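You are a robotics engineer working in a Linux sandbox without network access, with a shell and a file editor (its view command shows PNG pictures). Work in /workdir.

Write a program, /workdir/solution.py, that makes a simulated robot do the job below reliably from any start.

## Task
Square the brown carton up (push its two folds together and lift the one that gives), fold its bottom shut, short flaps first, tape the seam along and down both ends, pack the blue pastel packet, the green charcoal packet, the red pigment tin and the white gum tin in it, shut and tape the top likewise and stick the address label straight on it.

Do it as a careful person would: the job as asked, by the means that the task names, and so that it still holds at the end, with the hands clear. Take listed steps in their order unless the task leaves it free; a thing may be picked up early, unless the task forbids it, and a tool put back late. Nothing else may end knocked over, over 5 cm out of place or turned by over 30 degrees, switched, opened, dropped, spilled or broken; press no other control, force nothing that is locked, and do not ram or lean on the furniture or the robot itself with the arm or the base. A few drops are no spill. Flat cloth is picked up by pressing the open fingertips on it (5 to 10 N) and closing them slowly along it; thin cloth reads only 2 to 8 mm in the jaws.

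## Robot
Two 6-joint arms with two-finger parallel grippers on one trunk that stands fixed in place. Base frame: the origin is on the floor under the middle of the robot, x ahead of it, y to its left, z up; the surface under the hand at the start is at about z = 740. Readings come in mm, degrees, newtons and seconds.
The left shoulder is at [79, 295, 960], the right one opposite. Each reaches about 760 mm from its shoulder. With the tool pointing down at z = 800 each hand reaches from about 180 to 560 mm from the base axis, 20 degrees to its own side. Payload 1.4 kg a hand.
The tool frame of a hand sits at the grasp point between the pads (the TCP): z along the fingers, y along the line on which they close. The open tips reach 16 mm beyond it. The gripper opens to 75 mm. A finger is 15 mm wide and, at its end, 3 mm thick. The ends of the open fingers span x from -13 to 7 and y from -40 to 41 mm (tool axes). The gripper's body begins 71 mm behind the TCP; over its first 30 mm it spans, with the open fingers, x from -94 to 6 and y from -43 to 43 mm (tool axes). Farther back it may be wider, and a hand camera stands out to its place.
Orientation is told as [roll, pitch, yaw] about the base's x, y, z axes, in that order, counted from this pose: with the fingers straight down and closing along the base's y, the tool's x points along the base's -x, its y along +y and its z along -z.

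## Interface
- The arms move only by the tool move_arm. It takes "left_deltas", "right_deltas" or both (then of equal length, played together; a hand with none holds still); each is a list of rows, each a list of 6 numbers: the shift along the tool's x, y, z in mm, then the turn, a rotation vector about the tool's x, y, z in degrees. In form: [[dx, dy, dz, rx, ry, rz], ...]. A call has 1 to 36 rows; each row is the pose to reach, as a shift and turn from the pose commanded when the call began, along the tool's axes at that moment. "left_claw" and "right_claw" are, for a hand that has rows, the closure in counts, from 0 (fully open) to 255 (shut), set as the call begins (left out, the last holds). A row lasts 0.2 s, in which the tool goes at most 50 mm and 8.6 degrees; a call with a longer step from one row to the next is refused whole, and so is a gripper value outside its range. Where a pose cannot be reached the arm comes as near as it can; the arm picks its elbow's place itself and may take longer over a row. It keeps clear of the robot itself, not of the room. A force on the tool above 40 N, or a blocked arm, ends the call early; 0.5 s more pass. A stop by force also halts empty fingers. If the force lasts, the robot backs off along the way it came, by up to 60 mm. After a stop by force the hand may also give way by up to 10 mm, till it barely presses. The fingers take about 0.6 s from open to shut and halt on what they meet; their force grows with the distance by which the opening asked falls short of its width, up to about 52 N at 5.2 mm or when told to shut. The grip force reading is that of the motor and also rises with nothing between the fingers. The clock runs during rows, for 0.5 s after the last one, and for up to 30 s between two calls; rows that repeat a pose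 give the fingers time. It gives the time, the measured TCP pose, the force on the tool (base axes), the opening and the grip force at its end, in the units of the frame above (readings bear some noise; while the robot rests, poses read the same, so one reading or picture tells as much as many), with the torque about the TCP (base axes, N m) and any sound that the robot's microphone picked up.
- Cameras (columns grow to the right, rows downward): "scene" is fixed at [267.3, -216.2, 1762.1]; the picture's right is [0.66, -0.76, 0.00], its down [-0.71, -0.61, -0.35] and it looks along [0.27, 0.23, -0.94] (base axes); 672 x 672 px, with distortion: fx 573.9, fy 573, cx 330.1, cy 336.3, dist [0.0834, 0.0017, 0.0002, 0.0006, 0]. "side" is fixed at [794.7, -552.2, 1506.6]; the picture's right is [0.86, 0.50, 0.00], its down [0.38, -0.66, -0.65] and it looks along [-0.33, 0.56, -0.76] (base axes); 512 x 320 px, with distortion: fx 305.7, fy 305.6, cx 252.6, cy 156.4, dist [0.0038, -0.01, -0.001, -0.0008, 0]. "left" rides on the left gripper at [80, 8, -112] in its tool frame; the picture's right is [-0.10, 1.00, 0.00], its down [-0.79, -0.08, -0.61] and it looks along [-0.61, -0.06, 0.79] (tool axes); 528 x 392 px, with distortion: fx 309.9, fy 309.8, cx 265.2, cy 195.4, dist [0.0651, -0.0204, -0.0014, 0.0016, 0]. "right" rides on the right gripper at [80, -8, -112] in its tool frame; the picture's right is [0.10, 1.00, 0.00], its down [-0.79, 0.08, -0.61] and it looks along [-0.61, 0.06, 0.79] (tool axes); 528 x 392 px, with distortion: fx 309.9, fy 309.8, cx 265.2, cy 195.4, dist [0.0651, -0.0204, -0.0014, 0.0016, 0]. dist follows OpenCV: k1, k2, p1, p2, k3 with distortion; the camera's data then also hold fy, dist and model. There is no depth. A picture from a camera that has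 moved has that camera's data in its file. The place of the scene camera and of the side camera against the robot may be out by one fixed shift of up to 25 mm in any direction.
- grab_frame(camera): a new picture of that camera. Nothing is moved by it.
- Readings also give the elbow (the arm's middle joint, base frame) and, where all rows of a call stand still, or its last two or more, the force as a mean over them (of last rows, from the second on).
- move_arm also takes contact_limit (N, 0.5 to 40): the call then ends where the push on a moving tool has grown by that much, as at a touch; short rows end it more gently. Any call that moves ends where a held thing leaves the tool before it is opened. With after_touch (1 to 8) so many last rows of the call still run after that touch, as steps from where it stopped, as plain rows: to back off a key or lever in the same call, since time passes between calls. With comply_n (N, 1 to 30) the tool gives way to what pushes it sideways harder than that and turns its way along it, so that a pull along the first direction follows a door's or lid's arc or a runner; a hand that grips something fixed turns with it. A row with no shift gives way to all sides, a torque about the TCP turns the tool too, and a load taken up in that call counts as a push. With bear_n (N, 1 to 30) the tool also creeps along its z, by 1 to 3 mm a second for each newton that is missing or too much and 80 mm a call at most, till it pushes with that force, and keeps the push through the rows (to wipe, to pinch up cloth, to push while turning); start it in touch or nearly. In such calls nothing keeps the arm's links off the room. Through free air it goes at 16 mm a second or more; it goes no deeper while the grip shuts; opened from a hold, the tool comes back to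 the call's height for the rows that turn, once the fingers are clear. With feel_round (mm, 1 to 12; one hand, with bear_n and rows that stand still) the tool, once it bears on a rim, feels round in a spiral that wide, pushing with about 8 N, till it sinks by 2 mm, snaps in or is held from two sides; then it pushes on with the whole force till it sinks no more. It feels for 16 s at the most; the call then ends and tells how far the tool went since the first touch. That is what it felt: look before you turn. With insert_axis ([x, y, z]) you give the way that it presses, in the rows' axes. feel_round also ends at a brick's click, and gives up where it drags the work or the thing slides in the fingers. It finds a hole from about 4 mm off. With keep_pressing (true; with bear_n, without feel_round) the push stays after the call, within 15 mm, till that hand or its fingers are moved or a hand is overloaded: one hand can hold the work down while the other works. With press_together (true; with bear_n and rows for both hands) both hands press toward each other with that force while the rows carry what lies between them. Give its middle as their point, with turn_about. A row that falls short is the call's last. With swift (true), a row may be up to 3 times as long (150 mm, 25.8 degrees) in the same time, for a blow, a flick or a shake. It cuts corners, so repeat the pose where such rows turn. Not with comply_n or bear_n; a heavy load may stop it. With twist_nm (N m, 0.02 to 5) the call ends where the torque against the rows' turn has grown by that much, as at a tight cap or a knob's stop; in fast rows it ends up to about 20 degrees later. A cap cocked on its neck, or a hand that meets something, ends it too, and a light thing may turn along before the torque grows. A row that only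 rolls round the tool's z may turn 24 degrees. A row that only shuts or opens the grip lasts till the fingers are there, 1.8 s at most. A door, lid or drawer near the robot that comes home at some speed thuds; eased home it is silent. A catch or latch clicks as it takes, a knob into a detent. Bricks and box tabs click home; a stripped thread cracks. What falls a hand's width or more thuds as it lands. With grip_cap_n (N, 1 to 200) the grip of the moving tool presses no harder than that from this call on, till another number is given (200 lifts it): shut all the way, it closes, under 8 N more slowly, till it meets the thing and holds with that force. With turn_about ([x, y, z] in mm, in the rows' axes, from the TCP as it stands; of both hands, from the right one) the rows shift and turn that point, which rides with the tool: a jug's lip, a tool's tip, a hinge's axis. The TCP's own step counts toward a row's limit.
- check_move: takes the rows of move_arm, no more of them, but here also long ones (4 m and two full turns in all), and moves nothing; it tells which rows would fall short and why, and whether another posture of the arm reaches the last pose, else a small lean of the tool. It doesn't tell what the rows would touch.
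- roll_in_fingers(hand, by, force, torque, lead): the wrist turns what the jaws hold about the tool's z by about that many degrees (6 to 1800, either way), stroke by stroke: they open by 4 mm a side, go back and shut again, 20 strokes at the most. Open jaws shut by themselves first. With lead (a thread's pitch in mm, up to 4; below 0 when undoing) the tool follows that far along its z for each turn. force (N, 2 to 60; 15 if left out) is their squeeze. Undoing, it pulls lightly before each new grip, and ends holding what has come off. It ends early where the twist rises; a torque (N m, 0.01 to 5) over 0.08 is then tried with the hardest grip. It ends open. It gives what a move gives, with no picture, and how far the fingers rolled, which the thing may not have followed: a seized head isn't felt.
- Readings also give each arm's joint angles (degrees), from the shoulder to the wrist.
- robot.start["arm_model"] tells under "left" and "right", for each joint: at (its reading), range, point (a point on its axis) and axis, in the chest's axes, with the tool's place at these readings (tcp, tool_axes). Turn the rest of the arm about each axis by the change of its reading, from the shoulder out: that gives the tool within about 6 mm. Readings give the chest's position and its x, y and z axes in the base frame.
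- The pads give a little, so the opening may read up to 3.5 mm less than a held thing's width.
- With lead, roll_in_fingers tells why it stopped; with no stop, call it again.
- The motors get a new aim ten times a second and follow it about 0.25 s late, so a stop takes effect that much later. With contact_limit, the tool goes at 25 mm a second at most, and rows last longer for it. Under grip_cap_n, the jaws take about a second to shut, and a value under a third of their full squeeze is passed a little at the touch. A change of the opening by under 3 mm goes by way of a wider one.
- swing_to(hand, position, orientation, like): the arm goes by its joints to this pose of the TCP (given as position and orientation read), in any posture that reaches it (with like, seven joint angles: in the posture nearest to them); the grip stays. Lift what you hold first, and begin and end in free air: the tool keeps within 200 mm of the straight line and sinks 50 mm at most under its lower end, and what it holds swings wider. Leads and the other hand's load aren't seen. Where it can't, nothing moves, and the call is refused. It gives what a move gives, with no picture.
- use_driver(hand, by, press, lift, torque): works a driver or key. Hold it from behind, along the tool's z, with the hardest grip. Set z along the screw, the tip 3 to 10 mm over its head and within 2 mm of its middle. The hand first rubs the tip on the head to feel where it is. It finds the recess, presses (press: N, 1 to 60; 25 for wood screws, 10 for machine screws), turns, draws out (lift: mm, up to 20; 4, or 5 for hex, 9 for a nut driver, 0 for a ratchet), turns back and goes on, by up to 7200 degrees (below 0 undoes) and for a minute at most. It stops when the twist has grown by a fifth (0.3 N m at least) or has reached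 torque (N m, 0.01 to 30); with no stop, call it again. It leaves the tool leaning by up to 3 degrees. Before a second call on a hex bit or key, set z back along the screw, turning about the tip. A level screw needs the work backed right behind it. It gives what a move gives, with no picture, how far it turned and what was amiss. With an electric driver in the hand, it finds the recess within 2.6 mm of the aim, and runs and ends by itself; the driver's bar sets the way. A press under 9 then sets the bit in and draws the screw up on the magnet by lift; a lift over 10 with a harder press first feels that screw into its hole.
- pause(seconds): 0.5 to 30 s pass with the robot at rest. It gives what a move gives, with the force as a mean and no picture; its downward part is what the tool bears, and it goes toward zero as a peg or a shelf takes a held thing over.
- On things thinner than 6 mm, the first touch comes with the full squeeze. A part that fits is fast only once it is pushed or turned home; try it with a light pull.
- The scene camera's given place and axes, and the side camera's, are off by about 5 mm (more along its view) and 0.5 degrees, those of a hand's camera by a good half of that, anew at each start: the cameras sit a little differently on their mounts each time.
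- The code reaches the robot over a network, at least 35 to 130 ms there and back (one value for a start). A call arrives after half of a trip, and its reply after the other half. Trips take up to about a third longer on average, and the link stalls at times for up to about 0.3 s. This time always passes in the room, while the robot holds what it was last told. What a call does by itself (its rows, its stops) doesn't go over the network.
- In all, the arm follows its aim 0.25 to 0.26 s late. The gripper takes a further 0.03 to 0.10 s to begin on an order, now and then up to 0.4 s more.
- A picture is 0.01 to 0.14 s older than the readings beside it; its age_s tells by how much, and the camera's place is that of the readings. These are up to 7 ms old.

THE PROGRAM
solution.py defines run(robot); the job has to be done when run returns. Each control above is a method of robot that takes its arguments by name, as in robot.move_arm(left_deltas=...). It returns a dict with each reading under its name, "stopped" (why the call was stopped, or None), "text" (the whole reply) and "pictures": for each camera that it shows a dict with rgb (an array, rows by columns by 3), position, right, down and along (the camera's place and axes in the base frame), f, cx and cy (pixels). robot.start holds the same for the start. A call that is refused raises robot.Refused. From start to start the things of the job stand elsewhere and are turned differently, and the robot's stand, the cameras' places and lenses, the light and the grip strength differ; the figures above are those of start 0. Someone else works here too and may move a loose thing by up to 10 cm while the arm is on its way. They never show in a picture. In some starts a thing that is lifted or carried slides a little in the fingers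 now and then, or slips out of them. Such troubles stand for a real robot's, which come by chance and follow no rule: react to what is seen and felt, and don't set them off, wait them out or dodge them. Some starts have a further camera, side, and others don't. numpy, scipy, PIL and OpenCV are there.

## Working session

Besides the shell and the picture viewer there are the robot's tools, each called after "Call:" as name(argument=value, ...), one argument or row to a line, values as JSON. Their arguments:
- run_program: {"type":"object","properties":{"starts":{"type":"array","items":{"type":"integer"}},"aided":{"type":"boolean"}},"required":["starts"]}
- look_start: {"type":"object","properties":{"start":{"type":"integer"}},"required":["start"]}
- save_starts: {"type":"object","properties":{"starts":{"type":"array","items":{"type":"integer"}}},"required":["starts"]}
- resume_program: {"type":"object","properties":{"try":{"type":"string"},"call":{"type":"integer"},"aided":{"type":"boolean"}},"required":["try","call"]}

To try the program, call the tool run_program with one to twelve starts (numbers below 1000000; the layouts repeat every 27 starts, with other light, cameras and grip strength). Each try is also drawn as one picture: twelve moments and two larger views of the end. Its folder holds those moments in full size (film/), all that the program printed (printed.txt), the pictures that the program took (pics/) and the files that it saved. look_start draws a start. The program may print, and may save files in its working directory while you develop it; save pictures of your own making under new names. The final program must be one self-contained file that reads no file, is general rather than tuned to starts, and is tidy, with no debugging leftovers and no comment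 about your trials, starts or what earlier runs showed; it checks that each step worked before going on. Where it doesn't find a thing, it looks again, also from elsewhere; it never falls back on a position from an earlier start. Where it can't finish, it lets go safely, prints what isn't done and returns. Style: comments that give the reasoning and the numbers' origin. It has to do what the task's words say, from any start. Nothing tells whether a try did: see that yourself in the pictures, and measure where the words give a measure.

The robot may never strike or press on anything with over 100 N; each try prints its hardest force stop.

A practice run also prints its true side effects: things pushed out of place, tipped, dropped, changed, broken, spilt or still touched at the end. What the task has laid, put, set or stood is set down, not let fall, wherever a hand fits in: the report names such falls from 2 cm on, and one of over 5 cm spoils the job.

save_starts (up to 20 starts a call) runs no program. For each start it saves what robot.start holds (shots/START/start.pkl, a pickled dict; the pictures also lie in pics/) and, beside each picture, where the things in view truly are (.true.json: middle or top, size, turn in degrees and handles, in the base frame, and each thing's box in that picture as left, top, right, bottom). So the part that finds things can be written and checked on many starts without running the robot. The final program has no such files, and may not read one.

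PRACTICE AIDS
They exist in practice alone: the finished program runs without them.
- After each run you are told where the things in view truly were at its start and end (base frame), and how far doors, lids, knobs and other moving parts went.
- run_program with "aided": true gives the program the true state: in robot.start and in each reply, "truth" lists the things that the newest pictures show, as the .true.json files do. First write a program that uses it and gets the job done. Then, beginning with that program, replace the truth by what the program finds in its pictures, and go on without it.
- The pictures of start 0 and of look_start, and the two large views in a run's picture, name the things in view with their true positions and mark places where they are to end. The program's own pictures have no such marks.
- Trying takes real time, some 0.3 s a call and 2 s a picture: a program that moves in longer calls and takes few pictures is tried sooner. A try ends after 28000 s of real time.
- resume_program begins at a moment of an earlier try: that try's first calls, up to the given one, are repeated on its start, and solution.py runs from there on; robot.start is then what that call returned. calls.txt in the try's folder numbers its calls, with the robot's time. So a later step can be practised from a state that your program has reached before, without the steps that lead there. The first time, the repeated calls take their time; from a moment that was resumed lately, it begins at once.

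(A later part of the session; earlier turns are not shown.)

```bash
cd /workdir; cat src/60_scene.py src/95_run.py
```

```text
# ---------------------------------------------------------------- looking

# Joint angles at which an arm waits out of the way, over its own end of the table.
ASIDE = vec(-50, -12, 95, 55, 90, 0)
ORIENTATIONS = cone(-Z, 95, 13000)[0]


def patch(x, y, depth, breadth):
    """A grid of points on the table."""
    return vec(*[(x + i * depth / 2, y + j * breadth / 2, TABLE + 20) for i in (-1, 0, 1) for j in (-1, -0.3, 0.3, 1)])


# Until the things are found, the hands keep out of all the space that they might fill.
UNKNOWN_ROOM = Room([fixed(block(150, 1200, -900, 900, 0, 810)), fixed(block(500, 1200, -300, 500, 0, 830)),
                     fixed(block(640, 1200, -900, 900, 0, 1020))])
CARTON_AREA, GUN_AREA, CARD_AREA = patch(430, -200, 330, 520), patch(450, -530, 380, 200), patch(720, -260, 160, 640)
NEAR_GOODS_AREA, FAR_GOODS_AREA = patch(400, 170, 320, 520), patch(620, 100, 300, 460)
WHOLE_TABLE = [("left", NEAR_GOODS_AREA), ("left", FAR_GOODS_AREA), ("right", CARTON_AREA), ("right", GUN_AREA)]


def resting(build, height=0, shape=()):
    return Thing(build, ((TABLE + height) * Z, np.eye(3)), shape)


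# What is searched for: a sample of the thing, and the headings that it may have.
SOUGHT = {"carton": (resting(lying_carton_parts, 0, [FLAT_CORNER] + [0] * 8), np.arange(-150, -29, 4)),
          "gun": (resting(gun_parts, GUN_HEIGHT), np.arange(-60, 90, 5)),
          "label": (resting(label_parts, 75), np.arange(-175, 0, 6)),
          **{name: (resting(build), np.arange(0, 180, 10) if "packet" in name else [0]) for name, build in GOODS.items()}}


def upright(thing):
    return thing.axes[2, 2] > 0.7


def toppled(tin):
    """The ways in which a tin might lie on its side, about where it is thought to stand."""
    radius, _, middle = tin.parts()[0].shape.half
    return [Thing(tin.build, (tin.place + radius * Z - middle * axes[:, 2], axes)) for axes in rz(np.arange(0, 360, 30)) @ about(1, 90)]


def sliding(thing, shift, turn):
    """The spread of a thing that can only slide and turn on the table."""
    return np.r_[shift, shift, 0, 0, 0, turn, np.zeros(len(thing.shape))]


# A thing in the fingers: its name, the thing as it lay before, the fingertips' pose on it and the width between them.
Held = namedtuple("Held", "name thing grasp width")


class Scene:
    """The robot and all that it knows of the table."""

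    def __init__(self, robot):
        self.body = Body(robot)
        self.eyes = Eyes(self.body.arms)
        self.things = {}
        self.turned_over = False
        self.retrying = False       # whether the present step has gone wrong before
        self.packed = {}            # the goods that are in the carton, with their places in its axes
        self.in_hand = {}           # for each hand that holds a thing, the Held
        self.lost = {}              # for each hand that has lost a thing, the Held and where the hand was
        self.carton_doubts = []     # other states in which the carton may be, if the present step goes wrong
        self.gun_home = None        # the pose in which the gun lay when it was first taken
        self.dabbing = None         # the right hand's axes for pressing on the label
        self.edges = None           # x of the table's front edge, y of its left edge
        self.rng = np.random.default_rng(0)
        self.first_views = {hand: self.view_of(hand, robot.start) for hand in HANDS}

    def parts(self, *without):
        return [part for name, thing in self.things.items() if name not in without for part in thing.parts()]

    def room(self, *without):
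        return Room(self.parts(*without))

    def view_of(self, hand, reply):
        body = self.body
        # The other arm is masked out, but not what it holds.
        bare = copy(body.arms[other(hand)])
        bare.held = NOTHING
        return View(reply["pictures"][hand], body.arms[hand], body.q(hand), body.opening(hand), bare.balls(body.q(other(hand))))

    def picture(self, hand):
        return self.view_of(hand, self.body.robot.grab_frame(camera=hand))

    def vantage(self, hand, points, room, distances=(230, 420), unlike=()):
        """A free posture, not far off, from which the camera sees the points, and differently from earlier views."""
        body, lens, n = self.body, copy(self.first_views[hand]), len(ORIENTATIONS)
        lens.free = lens.hand_mask(body.opening(hand) + 5) == 0
        arm, axes = body.arms[hand], ORIENTATIONS @ MOUNT[hand][1]
        # The lower half of the picture is mostly filled by the fingers.
        sight = apply(axes, unit(self.rng.uniform((-0.3, -0.4, 1), (0.3, -0.05, 1), (n, 3))))
        eye = points.mean(0) - sight * self.rng.uniform(*distances, (n, 1))
        q, margin = arm.joints(eye + apply(ORIENTATIONS, arm.point - MOUNT[hand][0]), ORIENTATIONS)
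        q, eye, axes, sight = (a[(margin > 4) & (sight[:, 2] < -0.45)] for a in (q, eye, axes, sight))
        seen = lens.shows(*lens.project((ORIGIN, np.eye(3)), (points - eye[:, None]) @ axes))
        merit = -0.5 * sight[:, 2] - np.abs(q - body.drives[hand].aim).max(1) / 250
        if unlike:
            merit += np.min([norm(sight - unit(points.mean(0) - self.eyes.camera(view)[0])).clip(max=0.7)
                             + (norm((q - view.q)[:, :5]) / 60 + 2 * (view.hand != hand)).clip(max=1.3)
                             for view in unlike], 0)
        free = body.gap_function(hand, room, body.drives[other(hand)].aim)
        others = body.arms[other(hand)].balls(body.q(other(hand)))
        best = np.argsort(-merit - 3 * seen.mean(1))[:500]
        best = best[free(q[best]) > 30][:120]
        if not len(best):
            raise GiveUp(f"the {hand} hand finds no place to look from")
        rays = points[:, None] + np.linspace(0.12, 0.9, 14)[:, None] * (eye[best, None, None] - points[:, None])
        clear = (room.gaps(rays, 0).min(-1) > 6) & (ball_gap((rays, np.zeros(14)), others) > 10)
        return q[best[np.argmax(merit[best] + 3 * (seen[best] & clear).mean(1))]]

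    def look(self, hand, points, room=None, **wishes):
        room = room or self.room()
        for tries_left in (2, 1, 0):
            try:
                self.body.travel({hand: self.vantage(hand, points, room, **wishes)}, room)
                return self.picture(hand)
            except GiveUp:
                if not tries_left:
                    raise

    def holds(self, hand):
        # A grip can slacken for a moment and catch again.
        if self.body.reply[hand + "_gripper_force"] < 4:
            self.body.wait(1)
        # The pads give, so the opening reads up to 3.5 mm less than the width.  A stop can leave empty jaws at any width.
        return -7 < self.body.opening(hand) - self.in_hand[hand].width < 4 and self.body.reply[hand + "_gripper_force"] > 4

    def check_hold(self, hand):
        if not self.holds(hand):
            raise GiveUp(f"the {self.in_hand[hand].name} is not in the fingers")

    def hover(self, name, hand, grasp, height):
        """Bring the open hand to so high over a grasp of a thing, till its camera agrees to within a few mm."""
        for _ in range(4):
            before = self.things[name]
            if not self.confirm(name, hand):
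                raise GiveUp(f"the {name} was no longer in its place")
            place, axes = chained(self.things[name].pose, grasp)
            if norm(self.things[name].place - before.place) < 5 and self.things[name].share > 0.55:
                break
            self.body.move({hand: Goal(place + height * Z, axes)}, rows=2)
        return place, axes

    def step_aside(self, *hands):
        self.body.travel({hand: ASIDE for hand in hands}, self.room())

    def search(self, name, views, learn=False, spread=(7, 5), fallen=False):
        """The thing as a search of the whole table finds it, or None if the views do not show it."""
        sample, yaws = SOUGHT[name]
        spread = sliding(sample, spread[0], spread[1] * (len(yaws) > 1))
        for guess, score in candidates(self.eyes, views, sample, yaws, self.edges, self.parts(name)):
            found = self.eyes.fit(guess, views, spread, learn) if score > 0.3 else guess
            if fallen and "tin" in name and score > 0.3 and found.share < 0.66:
                # A single picture cannot tell a lying tin from a standing one whose outline is partly hidden.
                lying = [self.eyes.fit(tin, views[-3:], sliding(tin, 7, 12)) for tin in toppled(guess) if len(views) > 1]
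                found = max([found, *lying], key=lambda tin: tin.share - 0.1 * (not upright(tin)))
            # The plainer its colours stand out, the more of its outline may be hidden.
            if found.share + score / 5 > 0.58:
                return found
        return None

    def hunt(self, name, views, areas, room=None, **wishes):
        """Search the views for a thing, then further ones of the (hand, area)s till it shows."""
        for hand, area in [*areas, (None, None)]:
            found = views and self.search(name, views, **wishes)
            if found:
                self.things[name] = found
                return
            if hand:
                self.body.travel({other(hand): ASIDE}, room or self.room())
                views.append(self.look(hand, area, room, distances=(280, 480), unlike=views))
        raise GiveUp(f"the {name} was not found")

    def confirm(self, name, *hands):
        """Take a thing's place anew from where the hands are.  False if it had to be looked for from elsewhere."""
        old, views = self.things[name], [self.picture(hand) for hand in hands]
        # Half of a straight outline still fits after a shift along it; of a round one, hardly any does.
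        least = 0.25 if old.faint else 0.38 if "tin" in name else 0.5
        found = self.eyes.fit(old, views, sliding(old, 5, 0 if "tin" in name and upright(old) else 4), least=0.8 * least)
        if found.share > least and norm(found.place - old.place) < 14:
            self.things[name], found.faint = found, old.faint
            return True
        corners = outline_of(old)
        around = patch(*corners.mean(0)[:2], *(np.ptp(corners, axis=0)[:2] + 160))
        views.append(self.look(hands[-1], around, unlike=views))
        self.hunt(name, views, [(hands[0], around), *WHOLE_TABLE], fallen=True)
        self.things[name].faint = norm(self.things[name].place - old.place) < 14
        return False


def survey(scene):
    """Find everything, from postures that differ enough to tell the arms' errors as well."""
    views = list(scene.first_views.values())
    for hand, areas in (("right", [CARTON_AREA] * 3 + [FAR_GOODS_AREA, CARTON_AREA, CARTON_AREA, GUN_AREA, GUN_AREA]),
                        ("left", [NEAR_GOODS_AREA, FAR_GOODS_AREA] * 2 + [CARTON_AREA] * 4)):
        scene.body.travel({other(hand): ASIDE}, UNKNOWN_ROOM)
        for area in areas:
            views.append(scene.look(hand, area, UNKNOWN_ROOM, distances=(330, 520), unlike=views))
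    interpret(scene, views)


def find_card(scene, views):
    """The instruction card, which is only an obstacle.  Sunlight can look as white, so the back right alone is searched."""
    back_right, yaws = (scene.edges[0] + 330, 80), np.arange(-111, -68, 3)
    for hand in (*HANDS[::-1], None):
        feet = candidates(scene.eyes, views, resting(card_foot_parts), yaws, back_right, scene.parts(), 6)
        fits = [scene.eyes.fit(Thing(card_face_parts, foot.pose), views, sliding(foot, 20, 3), least=0.3) for foot, _ in feet]
        found = max(fits, key=lambda fit: fit.share)
        if found.share > 0.38 or not hand:
            return Thing(card_parts, found.pose)
        scene.body.travel({other(hand): ASIDE}, UNKNOWN_ROOM)
        views.append(scene.look(hand, CARD_AREA, UNKNOWN_ROOM, distances=(330, 520), unlike=views))


def interpret(scene, views):
    eyes, things = scene.eyes, scene.things
    # The flat carton is large enough to be found while the cameras' poses are still some degrees off.
    scene.edges = table_edges(eyes, views)[0] + 15, 600
    scene.hunt("carton", views, [("left", CARTON_AREA), ("right", CARTON_AREA)], UNKNOWN_ROOM, learn=True, spread=(20, 5))
    scene.edges = table_edges(eyes, views)
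    scene.hunt("gun", views, [("right", GUN_AREA)] * 2, UNKNOWN_ROOM, learn=True)
    things["card"] = find_card(scene, views)
    elsewhere = [("left", FAR_GOODS_AREA), ("left", NEAR_GOODS_AREA), ("right", FAR_GOODS_AREA), ("right", CARTON_AREA)]
    scene.hunt("label", views, elsewhere, UNKNOWN_ROOM, learn=True)
    things["feeder"] = Thing(feeder_parts, chained(things["label"].pose, inverse(LABEL_ON_FEEDER)))
    for name in GOODS:
        scene.hunt(name, views, elsewhere, UNKNOWN_ROOM)
    things["carton"] = eyes.fit(things["carton"], views, sliding(things["carton"], 5, 2))


# ---------------------------------------------------------------- the job

TRIES = 5


def draw_back(scene):
    """End all pushes and raise the hands off the work; turning the shoulders up is possible from any posture."""
    body = scene.body
    with suppress(GiveUp):
        body.move({hand: Goal(*body.pose(hand)) for hand in HANDS}, rows=2)
    for hand in HANDS:
        if hand not in scene.in_hand:
            body.grip(hand, body.opening(hand) + 15)
    hands, carton = HANDS, scene.things.get("carton")
    for _ in range(3):
        body.play({hand: (between(body.q(hand), body.q(hand) - vec(0, 16, -4, 0, 0, 0), 8).clip(*RANGE.T), np.zeros((8, 3)))
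                   for hand in hands})
        # A hand that was down in the carton has further to go.
        hands = [hand for hand in hands if carton and norm((body.pose(hand)[0] - carton.place)[:2]) < LENGTH
                 and body.pose(hand)[0][2] < carton.place[2] + HEIGHT / 2 + FLAP + 15]
        if not hands:
            return


def recover(scene):
    """After a mishap: put back what the hands still hold, and find what they have lost or may have moved."""
    for hand in [hand for hand in scene.in_hand if not scene.holds(hand)]:
        scene.lost[hand] = scene.in_hand.pop(hand), scene.body.pose(hand)[0]
        scene.body.arms[hand].empty()
    draw_back(scene)
    for hand, held in list(scene.in_hand.items()):
        if held.name == "gun":
            put_gun_back(scene)
        elif held.name in GOODS:
            place, axes = chained(held.thing.pose, held.grasp)
            scene.body.travel({hand: Goal(place + 55 * Z, axes)}, scene.room())
            set_down(scene, hand, held.thing.pose)
    if scene.carton_doubts:
        find_carton(scene)
    for hand, (held, place) in list(scene.lost.items()):
        areas = [(hand, patch(*spot[:2], 250, 250)) for spot in (place, held.thing.place, place)]
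        scene.body.grip(hand, 75)
        try:
            scene.hunt(held.name, [], areas + WHOLE_TABLE, fallen=True)
        except GiveUp:
            # What was lost over the open carton and is nowhere on the table has fallen into it.
            within = carried(inverse(scene.things["carton"].pose), place)[0]
            if not (held.name in GOODS and scene.turned_over and norm(within[:2]) < LENGTH / 2):
                raise
            scene.packed[held.name] = within
        del scene.lost[hand]


def attempt(scene, step, *details):
    """Do a step, and again after a mishap."""
    for count in range(TRIES):
        scene.retrying = count > 0
        try:
            if scene.retrying:
                recover(scene)
            return step(scene, *details)
        except (GiveUp, scene.body.robot.Refused) as mishap:
            if count == TRIES - 1:
                raise GiveUp(mishap) from None
            print(f"{mishap}; trying again")


def find_everything(scene):
    scene.things.clear()
    survey(scene)
    choose_places(scene)


def clear_the_table(scene):
    for name in sorted(GOODS, key=lambda name: norm(scene.things[name].place - shoulder("left"))):
        attempt(scene, park, name)


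def square_up(scene):
    if scene.things["carton"].shape[CORNER] < 10:
        lay_out(scene)
    if scene.things["carton"].shape[CORNER] < 82:
        press_open(scene, 142)
        if see_carton(scene, 15, 8, 0).shape[CORNER] < 82:
            raise GiveUp("the carton sprang back")


def stand_carton(scene):
    if scene.things["carton"].build is lying_carton_parts:
        stand_up(scene)
        if see_carton(scene, 15).build is lying_carton_parts:
            raise GiveUp("the carton did not stay standing")


def fold_flaps(scene, creasing, least):
    crease(scene, creasing)
    if see_carton(scene).shape[TOP][list(creasing.flaps.values())].min() < least:
        raise GiveUp("a flap sprang back")


def fold_short_flaps(scene):
    within = 100 if scene.turned_over else 45
    slide_to(scene, scene.folding_spot, within)
    if scene.things["carton"].shape[TOP][::2].max() > -5:
        spread_long_flaps(scene)
        slide_to(scene, scene.folding_spot, within + 10)
    if scene.retrying:
        # With one flap in already, nothing would meet the push on the other, and the carton would slide away.
        for hand in HANDS:
            crease(scene, SHORT, backing=hand)
            see_carton(scene)
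    fold_flaps(scene, SHORT, 70)


def fold_long_flaps(scene):
    slide_to(scene, scene.taping_spots[scene.turned_over], 20)
    fold_flaps(scene, LONG, 35)


def tape_shut(scene):
    slide_to(scene, scene.taping_spots[scene.turned_over], 35)
    tape_seam(scene)
    # The tape's edge can pass for that of a raised flap in one pair of pictures, but hardly in two.
    for _ in range(2):
        scene.things["carton"].shape[TOP] = 90
        if see_carton(scene, flaps=4).shape[TOP][::2].min() > 70:
            break
    else:
        raise GiveUp("a flap has come up under the tape")
    if not all(tape_shows(scene, hand) for hand in HANDS):
        raise GiveUp("the tape does not show all along the seam and down both ends")
    scene.things["carton"].shape[TOP] = 90


def return_gun(scene):
    if not np.isfinite(shifting_ease(scene, scene.things["gun"].pose, listed(scene.gun_home))).any():
        ready_gun(scene)
    shift_gun(scene, listed(scene.gun_home), 0)


JOB = [("find the things", find_everything), ("clear the table", clear_the_table), ("square the carton up", square_up),
       ("stand the carton up", stand_carton), ("fold the short bottom flaps", fold_short_flaps),
       ("fold the long bottom flaps", fold_long_flaps), ("tape the bottom", tape_shut), ("turn the carton over", turn_over),
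       *[(f"pack the {name}", pack, name) for name in GOODS], ("fold the short top flaps", fold_short_flaps),
       ("fold the long top flaps", fold_long_flaps), ("tape the top", tape_shut), ("put the gun back", return_gun),
       ("lay the label on", lay_label), ("press the label on", press_label)]


def run(robot):
    scene = Scene(robot)
    for count, (_, step, *details) in enumerate(JOB):
        try:
            attempt(scene, step, *details)
        except GiveUp as mishap:
            print(f"Gave up, as {mishap}.  Not done: " + ", ".join(entry[0] for entry in JOB[count:]) + ".")
            with suppress(GiveUp, robot.Refused):
                recover(scene)
            return
    with suppress(GiveUp, robot.Refused):
        scene.step_aside(*HANDS)
```

```bash
cd /workdir; cat dev/ed.py; grep -n "points" src/40_vision.py | head -30; grep -n "class Match" -A22 src/40_vision.py; grep -n "_spot\b\|_spots" src/65_places.py; sed -n 46,70p src/35_things.py; sed -n 205,218p src/50_motion.py; sed -n 36,42p src/65_places.py; sed -n 35,39p src/80_folding.py; sed -n 36,40p src/92_label.py;  sed -n 56,60p src/92_label.py; sed -n 110,116p src/75_opening.py
```

```text
def edit(f,*pairs):
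    p='/workdir/src/'+f; s=open(p).read()
    for a,b in pairs:
        assert s.count(a)>=1,(f,a); s=s.replace(a,b)
    open(p,'w').write(s)
def between_(f,a,b,new):
    p='/workdir/src/'+f; s=open(p).read(); i=s.index(a); j=s.index(b,i) if b else len(s); open(p,'w').write(s[:i]+new+s[j:])
46:    def project(self, camera, points):
47:        """Pixels and depths of points."""
48:        p = (points - camera[0]) @ camera[1]
108:def edge_points(view, camera, parts, spacing):
161:    """The change of the unknowns that lays most points on edges.
183:Match = namedtuple("Match", "camera x H g share points")
194:        index, own, out, along = edge_points(view, camera, parts, 7)
197:        points = placed(parts, index, own)
198:        pixels = view.project(camera, points)[0]
202:        moved = [view.project(stepped(camera, step), points)[0] for step in 0.01 * np.eye(6)]
222:        self.support = 0.0      # the points of its outline that were found, less half of those that were not
299:            votes = [match.points[1] for match in tried.values() if match]
53:    scene.squaring_spot = spots[0][k], spots[1][k]
54:    scene.taping_spots = [choose_taping_spot(scene, lower) for lower in ((0, 0), (90, 90))]
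57:    scene.packing_spot, scene.folding_spot = (on_table(x, 300 - np.sqrt(max(0, reach ** 2 - (x - 60) ** 2)), -90)
63:    squaring = np.vstack([carried(pose, SQUARING_OUTLINE) for pose in (scene.squaring_spot, scene.things["carton"].pose)])
64:    spots = scene.folding_spot, scene.packing_spot, *scene.taping_spots
# The goods, each from the middle of its foot; x runs along a packet.
GOODS = {"blue packet": rigid((block(-50, 50, -27, 27, 0, 24), "blue")),
         "green packet": rigid((block(-55, 55, -17, 17, 0, 22), "green")),
         "red tin": rigid((drum(0, 0, 24, 0, 42), None), (drum(0, 0, 23, 0, 29), "red"), (drum(0, 0, 24, 29, 41), "red"),
                          (drum(0, 0, 18.5, 41.8, 42.2), "white")),
         "white tin": rigid((drum(0, 0, 21, 0, 36), "pale"), (drum(0, 0, 21, 35.6, 36), "white"))}
# The tape gun, from the middle of its roller: x from the handle to the nose, z up as it lies on its side.
gun_parts = rigid((block(-295, -168, 23, 44, -14.5, 14.5), "red"), (drum(-107, 60.5, 54, -24, 24), "orange"),
                  (drum(-107, 60.5, 37, 24, 24.4), "red"), (drum(-107, 60.5, 37, -24.4, -24), "red"),
                  (drum(0, 0, 11, 25, 25.4), "black"), (drum(0, 0, 11, -25.4, -25), "black"),
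                  (block(-60, 12, -12, 30, -26, 26), None), (block(-185, -160, 40, 80, -29, -20), None))
GUN_HEIGHT = 29
# What shows only when the gun is held up: the steel plate on which it lies, and the tape round the roller.
gun_underside_parts = rigid((Prism([(-183, 15), (0, -6), (4, 2), (-75, 77), (-183, 77)], -29, -26), "pale"),
                            (Prism([(-53, 60), (-10.5, -6.5), (-5, -11.5), (3, -12), (10, -7), (12, 2)], -24, 24), "orange"))
# The label from its middle, and the feeder from the middle of its foot; y runs from the label's free end.
LABEL = block(-38, 38, -57, 57, -0.3, 0.3)
label_parts = rigid((LABEL, "white"))
# From close by, a label that fills the picture no longer looks whiter than the rest.
near_label_parts = rigid((LABEL, "pale"))
feeder_parts = rigid((block(-58, 58, -50, 58, 0, 74), "black"))
LABEL_ON_FEEDER = (vec(0, -26, 75), np.eye(3))
# The instruction card, from the middle of its lower edge: a strip along that edge, its face, and with room for its stand.
card_foot_parts = rigid((block(-210, 210, 0, 50, 0, 2), "white"))

        for hand, way in ways.items():
            c = nominal_chain(hand, way)
            steps = pose_step((c.place[:-1], c.axes[:-1]), (c.place[1:], c.axes[1:]))
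            splits = np.maximum(splits, np.ceil(np.maximum(norm(steps[:, :3]) / ROW_SHIFT, norm(steps[:, 3:]) / ROW_TURN)))
        ways = {hand: np.vstack([between(a, b, int(n)) for a, b, n in zip(way, way[1:], splits)])
                for hand, way in ways.items()}
        for hand, opening in (openings or {}).items():
            self.arms[hand].opening = max(opening, 0)
            options[hand + "_claw"] = int(round(255 * (1 - np.clip(opening, 0, 75) / 75)))
        for first in range(0, int(splits.sum()), MOST_ROWS):
            for hand, way in ways.items():
                rows, drive = way[first:first + MOST_ROWS], self.drives[hand]
                options[hand + "_deltas"] = pose_step(nominal_chain(hand, drive.sent), nominal_chain(hand, rows)).tolist()
                drive.sent = rows[-1]
    others, arms = scene.parts("carton", *GOODS), scene.body.arms
    model = Thing(lying_carton_parts, (ORIGIN, np.eye(3)), SOUGHT["carton"][0].shape)
    clear = free_plan([corners_of(part) for part in others])(carried(poses, SQUARING_OUTLINE)).min(-1)
    # Leaning outward, a gripper's body comes down low beside the carton.
    hands = np.min([ease(arms[hand], *chained(poses, fold_goal(model, hand, angle, out=out)[:2]), Room(others), touching=True)
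                    for hand in HANDS for angle, out in ((0, 17), (0, 0), (85, 0))], 0)
    starts = [[part[0] for part in swing_up(squared(model), model.pose, along, 40)] for along in (-30, 0, 30)]
        for k, gap in [(0, STAND_OFF), (-1, STAND_OFF), *[(k, 0) for k in range(len(poses))]]:
            able = np.isfinite(worst)
            worst[able] = np.minimum(worst[able], ease(scene.body.arms[hand], places[k] + SIDE[hand] * gap * frames[k][:, 0],
                                                       frames[k] @ own[able], rooms[k], opening, touching=True))
        k = best_of(score + worst, f"press on the carton's {hand} end")
    skew, flip, slope = grid(np.arange(-30, 31, 10), [0, 180], np.arange(5, 46, 5))
    grips, label = rz(skew) @ axes_from(Y, X) @ rz(flip), scene.things["label"]
    scores = [ease(scene.body.arms["left"], carried(label.pose, PINCH - back * Y), label.axes @ about(0, -slope) @ grips,
                   scene.room("label", "carton"), 30) for back in (0, 45)]
    k = best_of(np.min(scores, 0) - slope / 20 - np.abs(skew) / 30, "take the label")
    from_things = np.min([gap(now + share * (outline - now)).min(-1) for share in (0.3, 0.6, 1)], 0)
    reach = norm((carried(spots, LENGTH / 2 * X)[:, 0] - shoulder("right"))[:, :2])
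    spare = np.min([from_hand - 25, from_things - min(30, from_things[0]), outline[..., 0].min(-1) - scene.edges[0] + 30,
                    545 - reach], 0)
    laying = [ease(arm, place, axes @ grip, Room(others)) for place, axes in
    def lag():
        return sum(SIDE[hand] * (body.pose(hand)[0] - body.aim(hand).place) @ u for hand in HANDS)

    u = scene.things["carton"].axes[:, 0]
    scene.carton_doubts = [scene.things["carton"].changed(np.r_[share * SLIDE * u, 0, 0, 0, corner - start, np.zeros(8)])
                           for corner, share in ((0, 0), (25, 0), (55, 0), (85, 0.8))]
    body.travel(goals(start, up=70, out=17), scene.room(), dict.fromkeys(HANDS, 75))
```

```bash
cd /workdir; sed -n 180,310p src/40_vision.py
```

```text
    return change[k], H[k], g[k], vote[k]


Match = namedtuple("Match", "camera x H g share points")


def match_view(view, model, camera, x, cov):
    """Fit camera pose and model to one picture, given their joint covariance.

    H and g hold what the picture says: a change d from the fitted values costs d H d - 2 g d.
    """
    prior_camera, prior_x, match = camera, x, None
    for tries in (60, 12, 1):
        parts = model(x)
        index, own, out, along = edge_points(view, camera, parts, 7)
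        if len(index) < 10:
            return None
        points = placed(parts, index, own)
        pixels = view.project(camera, points)[0]
        tangents = unit(view.project(camera, placed(parts, index, own + 0.1 * along))[0] - pixels)
        normals = tangents[:, ::-1] * vec(1, -1)
        normals *= np.sign(((view.project(camera, placed(parts, index, own + out))[0] - pixels) * normals).sum(1))[:, None]
        moved = [view.project(stepped(camera, step), points)[0] for step in 0.01 * np.eye(6)]
        moved += [view.project(camera, placed(model(x + step), index, own))[0] for step in 0.01 * np.eye(len(x))]
        J = ((np.array(moved) - pixels) * normals).sum(-1).T / 0.01
        spread = np.sqrt(np.percentile(((J @ cov) * J).sum(1), 80))
        reach = int({60: np.clip(2.5 * spread, 8, 90), 12: np.clip(spread / 2, 6, 16), 1: 5}[tries])
        colours = np.array([part.colour for part in parts])[index]
        mean = np.r_[pose_step(camera, prior_camera), prior_x - x]
        offsets, strengths = edge_candidates(view, pixels, normals, colours, reach)
        change, H, g, vote = best_match(J, offsets, strengths, mean, cov, tries if tries == 60 else 1)
        camera, x = stepped(camera, change[:6]), x + change[6:]
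        match = Match(camera, x, H, g - H @ change, vote.mean(), (pixels + (J @ change)[:, None] * normals, vote))
    return match


class Thing:
    """A model at a pose; build(pose, shape) gives its parts, shape being its angles or other variable measures."""

    def __init__(self, build, pose, shape=()):
        self.build, self.pose, self.shape = build, pose, np.array(shape, float)
        self.share = 0.0        # how much of its outline was found on edges when it was fitted
        self.support = 0.0      # the points of its outline that were found, less half of those that were not
        self.faint = False      # whether it has been missed in a picture although it was there

    @property
    def place(self):
        return self.pose[0]

    @property
    def axes(self):
        return self.pose[1]

    def parts(self):
        return self.build(self.pose, self.shape)

    def changed(self, change):
        return Thing(self.build, (self.place + change[:3], from_rotvec(change[3:6]) @ self.axes), self.shape + change[6:])


# What the arm's error model leaves unexplained at the camera.
JITTER = vec(1, 1, 1, 0.2, 0.2, 0.2)


class Eyes:
    """Fits things to pictures, and with them the errors of both arms."""

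    def __init__(self, arms):
        self.arms = arms
        self.cov = np.diag(np.tile(ERROR_SPREAD, 2) ** 2)

    def camera(self, view):
        return self.arms[view.hand].camera(view.q, load=view.load)

    def fit(self, thing, views, spread, learn=False, least=0.4):
        """The thing as the views show it.  spread: how far its shift, turn and shape may be off (0: known)."""
        spread = np.asarray(spread, float)
        free = np.eye(len(spread))[spread > 0]
        n, m = len(ERRORS), len(free)
        prior = np.r_[self.arms["left"].errors, self.arms["right"].errors, np.zeros(m)]
        information = block_diag(np.linalg.inv(self.cov), np.diag(spread[spread > 0] ** -2))
        jitter = np.diag(np.r_[JITTER, np.zeros(m)] ** 2)

        def model(x):
            return [part for part in thing.changed(x @ free).parts() if part.colour]

        def expected(view, z):
            own = n * HANDS.index(view.hand)
            trials = z[own:own + n] + 0.01 * np.eye(n + 1, n, -1)
            places, axes = self.arms[view.hand].camera(view.q, trials, view.load)
            T = np.zeros((6 + m, len(z)))
            T[:6, own:own + n] = pose_step((places[0], axes[0]), (places[1:], axes[1:])).T / 0.01
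            T[6:, 2 * n:] = np.eye(m)
            return (places[0], axes[0]), T

        def solve(matches, z):
            H, g = information.copy(), information @ (prior - z)
            for k, match in matches.items():
                camera, T = expected(views[k], z)
                miss = np.r_[pose_step(match.camera, camera), z[2 * n:] - match.x]
                soften = np.linalg.inv(np.eye(6 + m) + match.H @ jitter)
                H += T.T @ soften @ match.H @ T
                g += T.T @ soften @ (match.g - match.H @ miss)
            cov = np.linalg.inv(H)
            return z + cov @ g, cov

        # Each view is matched with the help of those before it, then again with the help of all the others.
        # Any of the first few may lead, in case the leading one locks on to something else.
        best = None
        for lead in range(min(3, len(views))):
            matches, z, tried = {}, prior, {}
            for k in [*np.roll(range(len(views)), -lead)] * min(2, len(views)):
                matches.pop(k, None)
                z, cov = solve(matches, z)
                camera, T = expected(views[k], z)
                match = tried[k] = match_view(views[k], model, camera, z[2 * n:], T @ cov @ T.T + jitter)
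                if match and match.share > least:
                    matches[k] = match
                    z = solve(matches, z)[0]
            votes = [match.points[1] for match in tried.values() if match]
            share = np.concatenate(votes).mean() if matches else 0.0
            if best is None or share > best[0]:
                best = share, sum(map(len, votes)), solve(matches, z)
            if len(matches) == len(votes) and share > least + 0.2:
                break
        share, count, (z, cov) = best
        found = thing.changed(z[2 * n:] @ free)
        found.share, found.support = share, (share - 1 / 3) * count
        if learn and share > least + 0.15:
            self.arms["left"].errors, self.arms["right"].errors, self.cov = z[:n], z[n:2 * n], cov[:2 * n, :2 * n]
        return found
```

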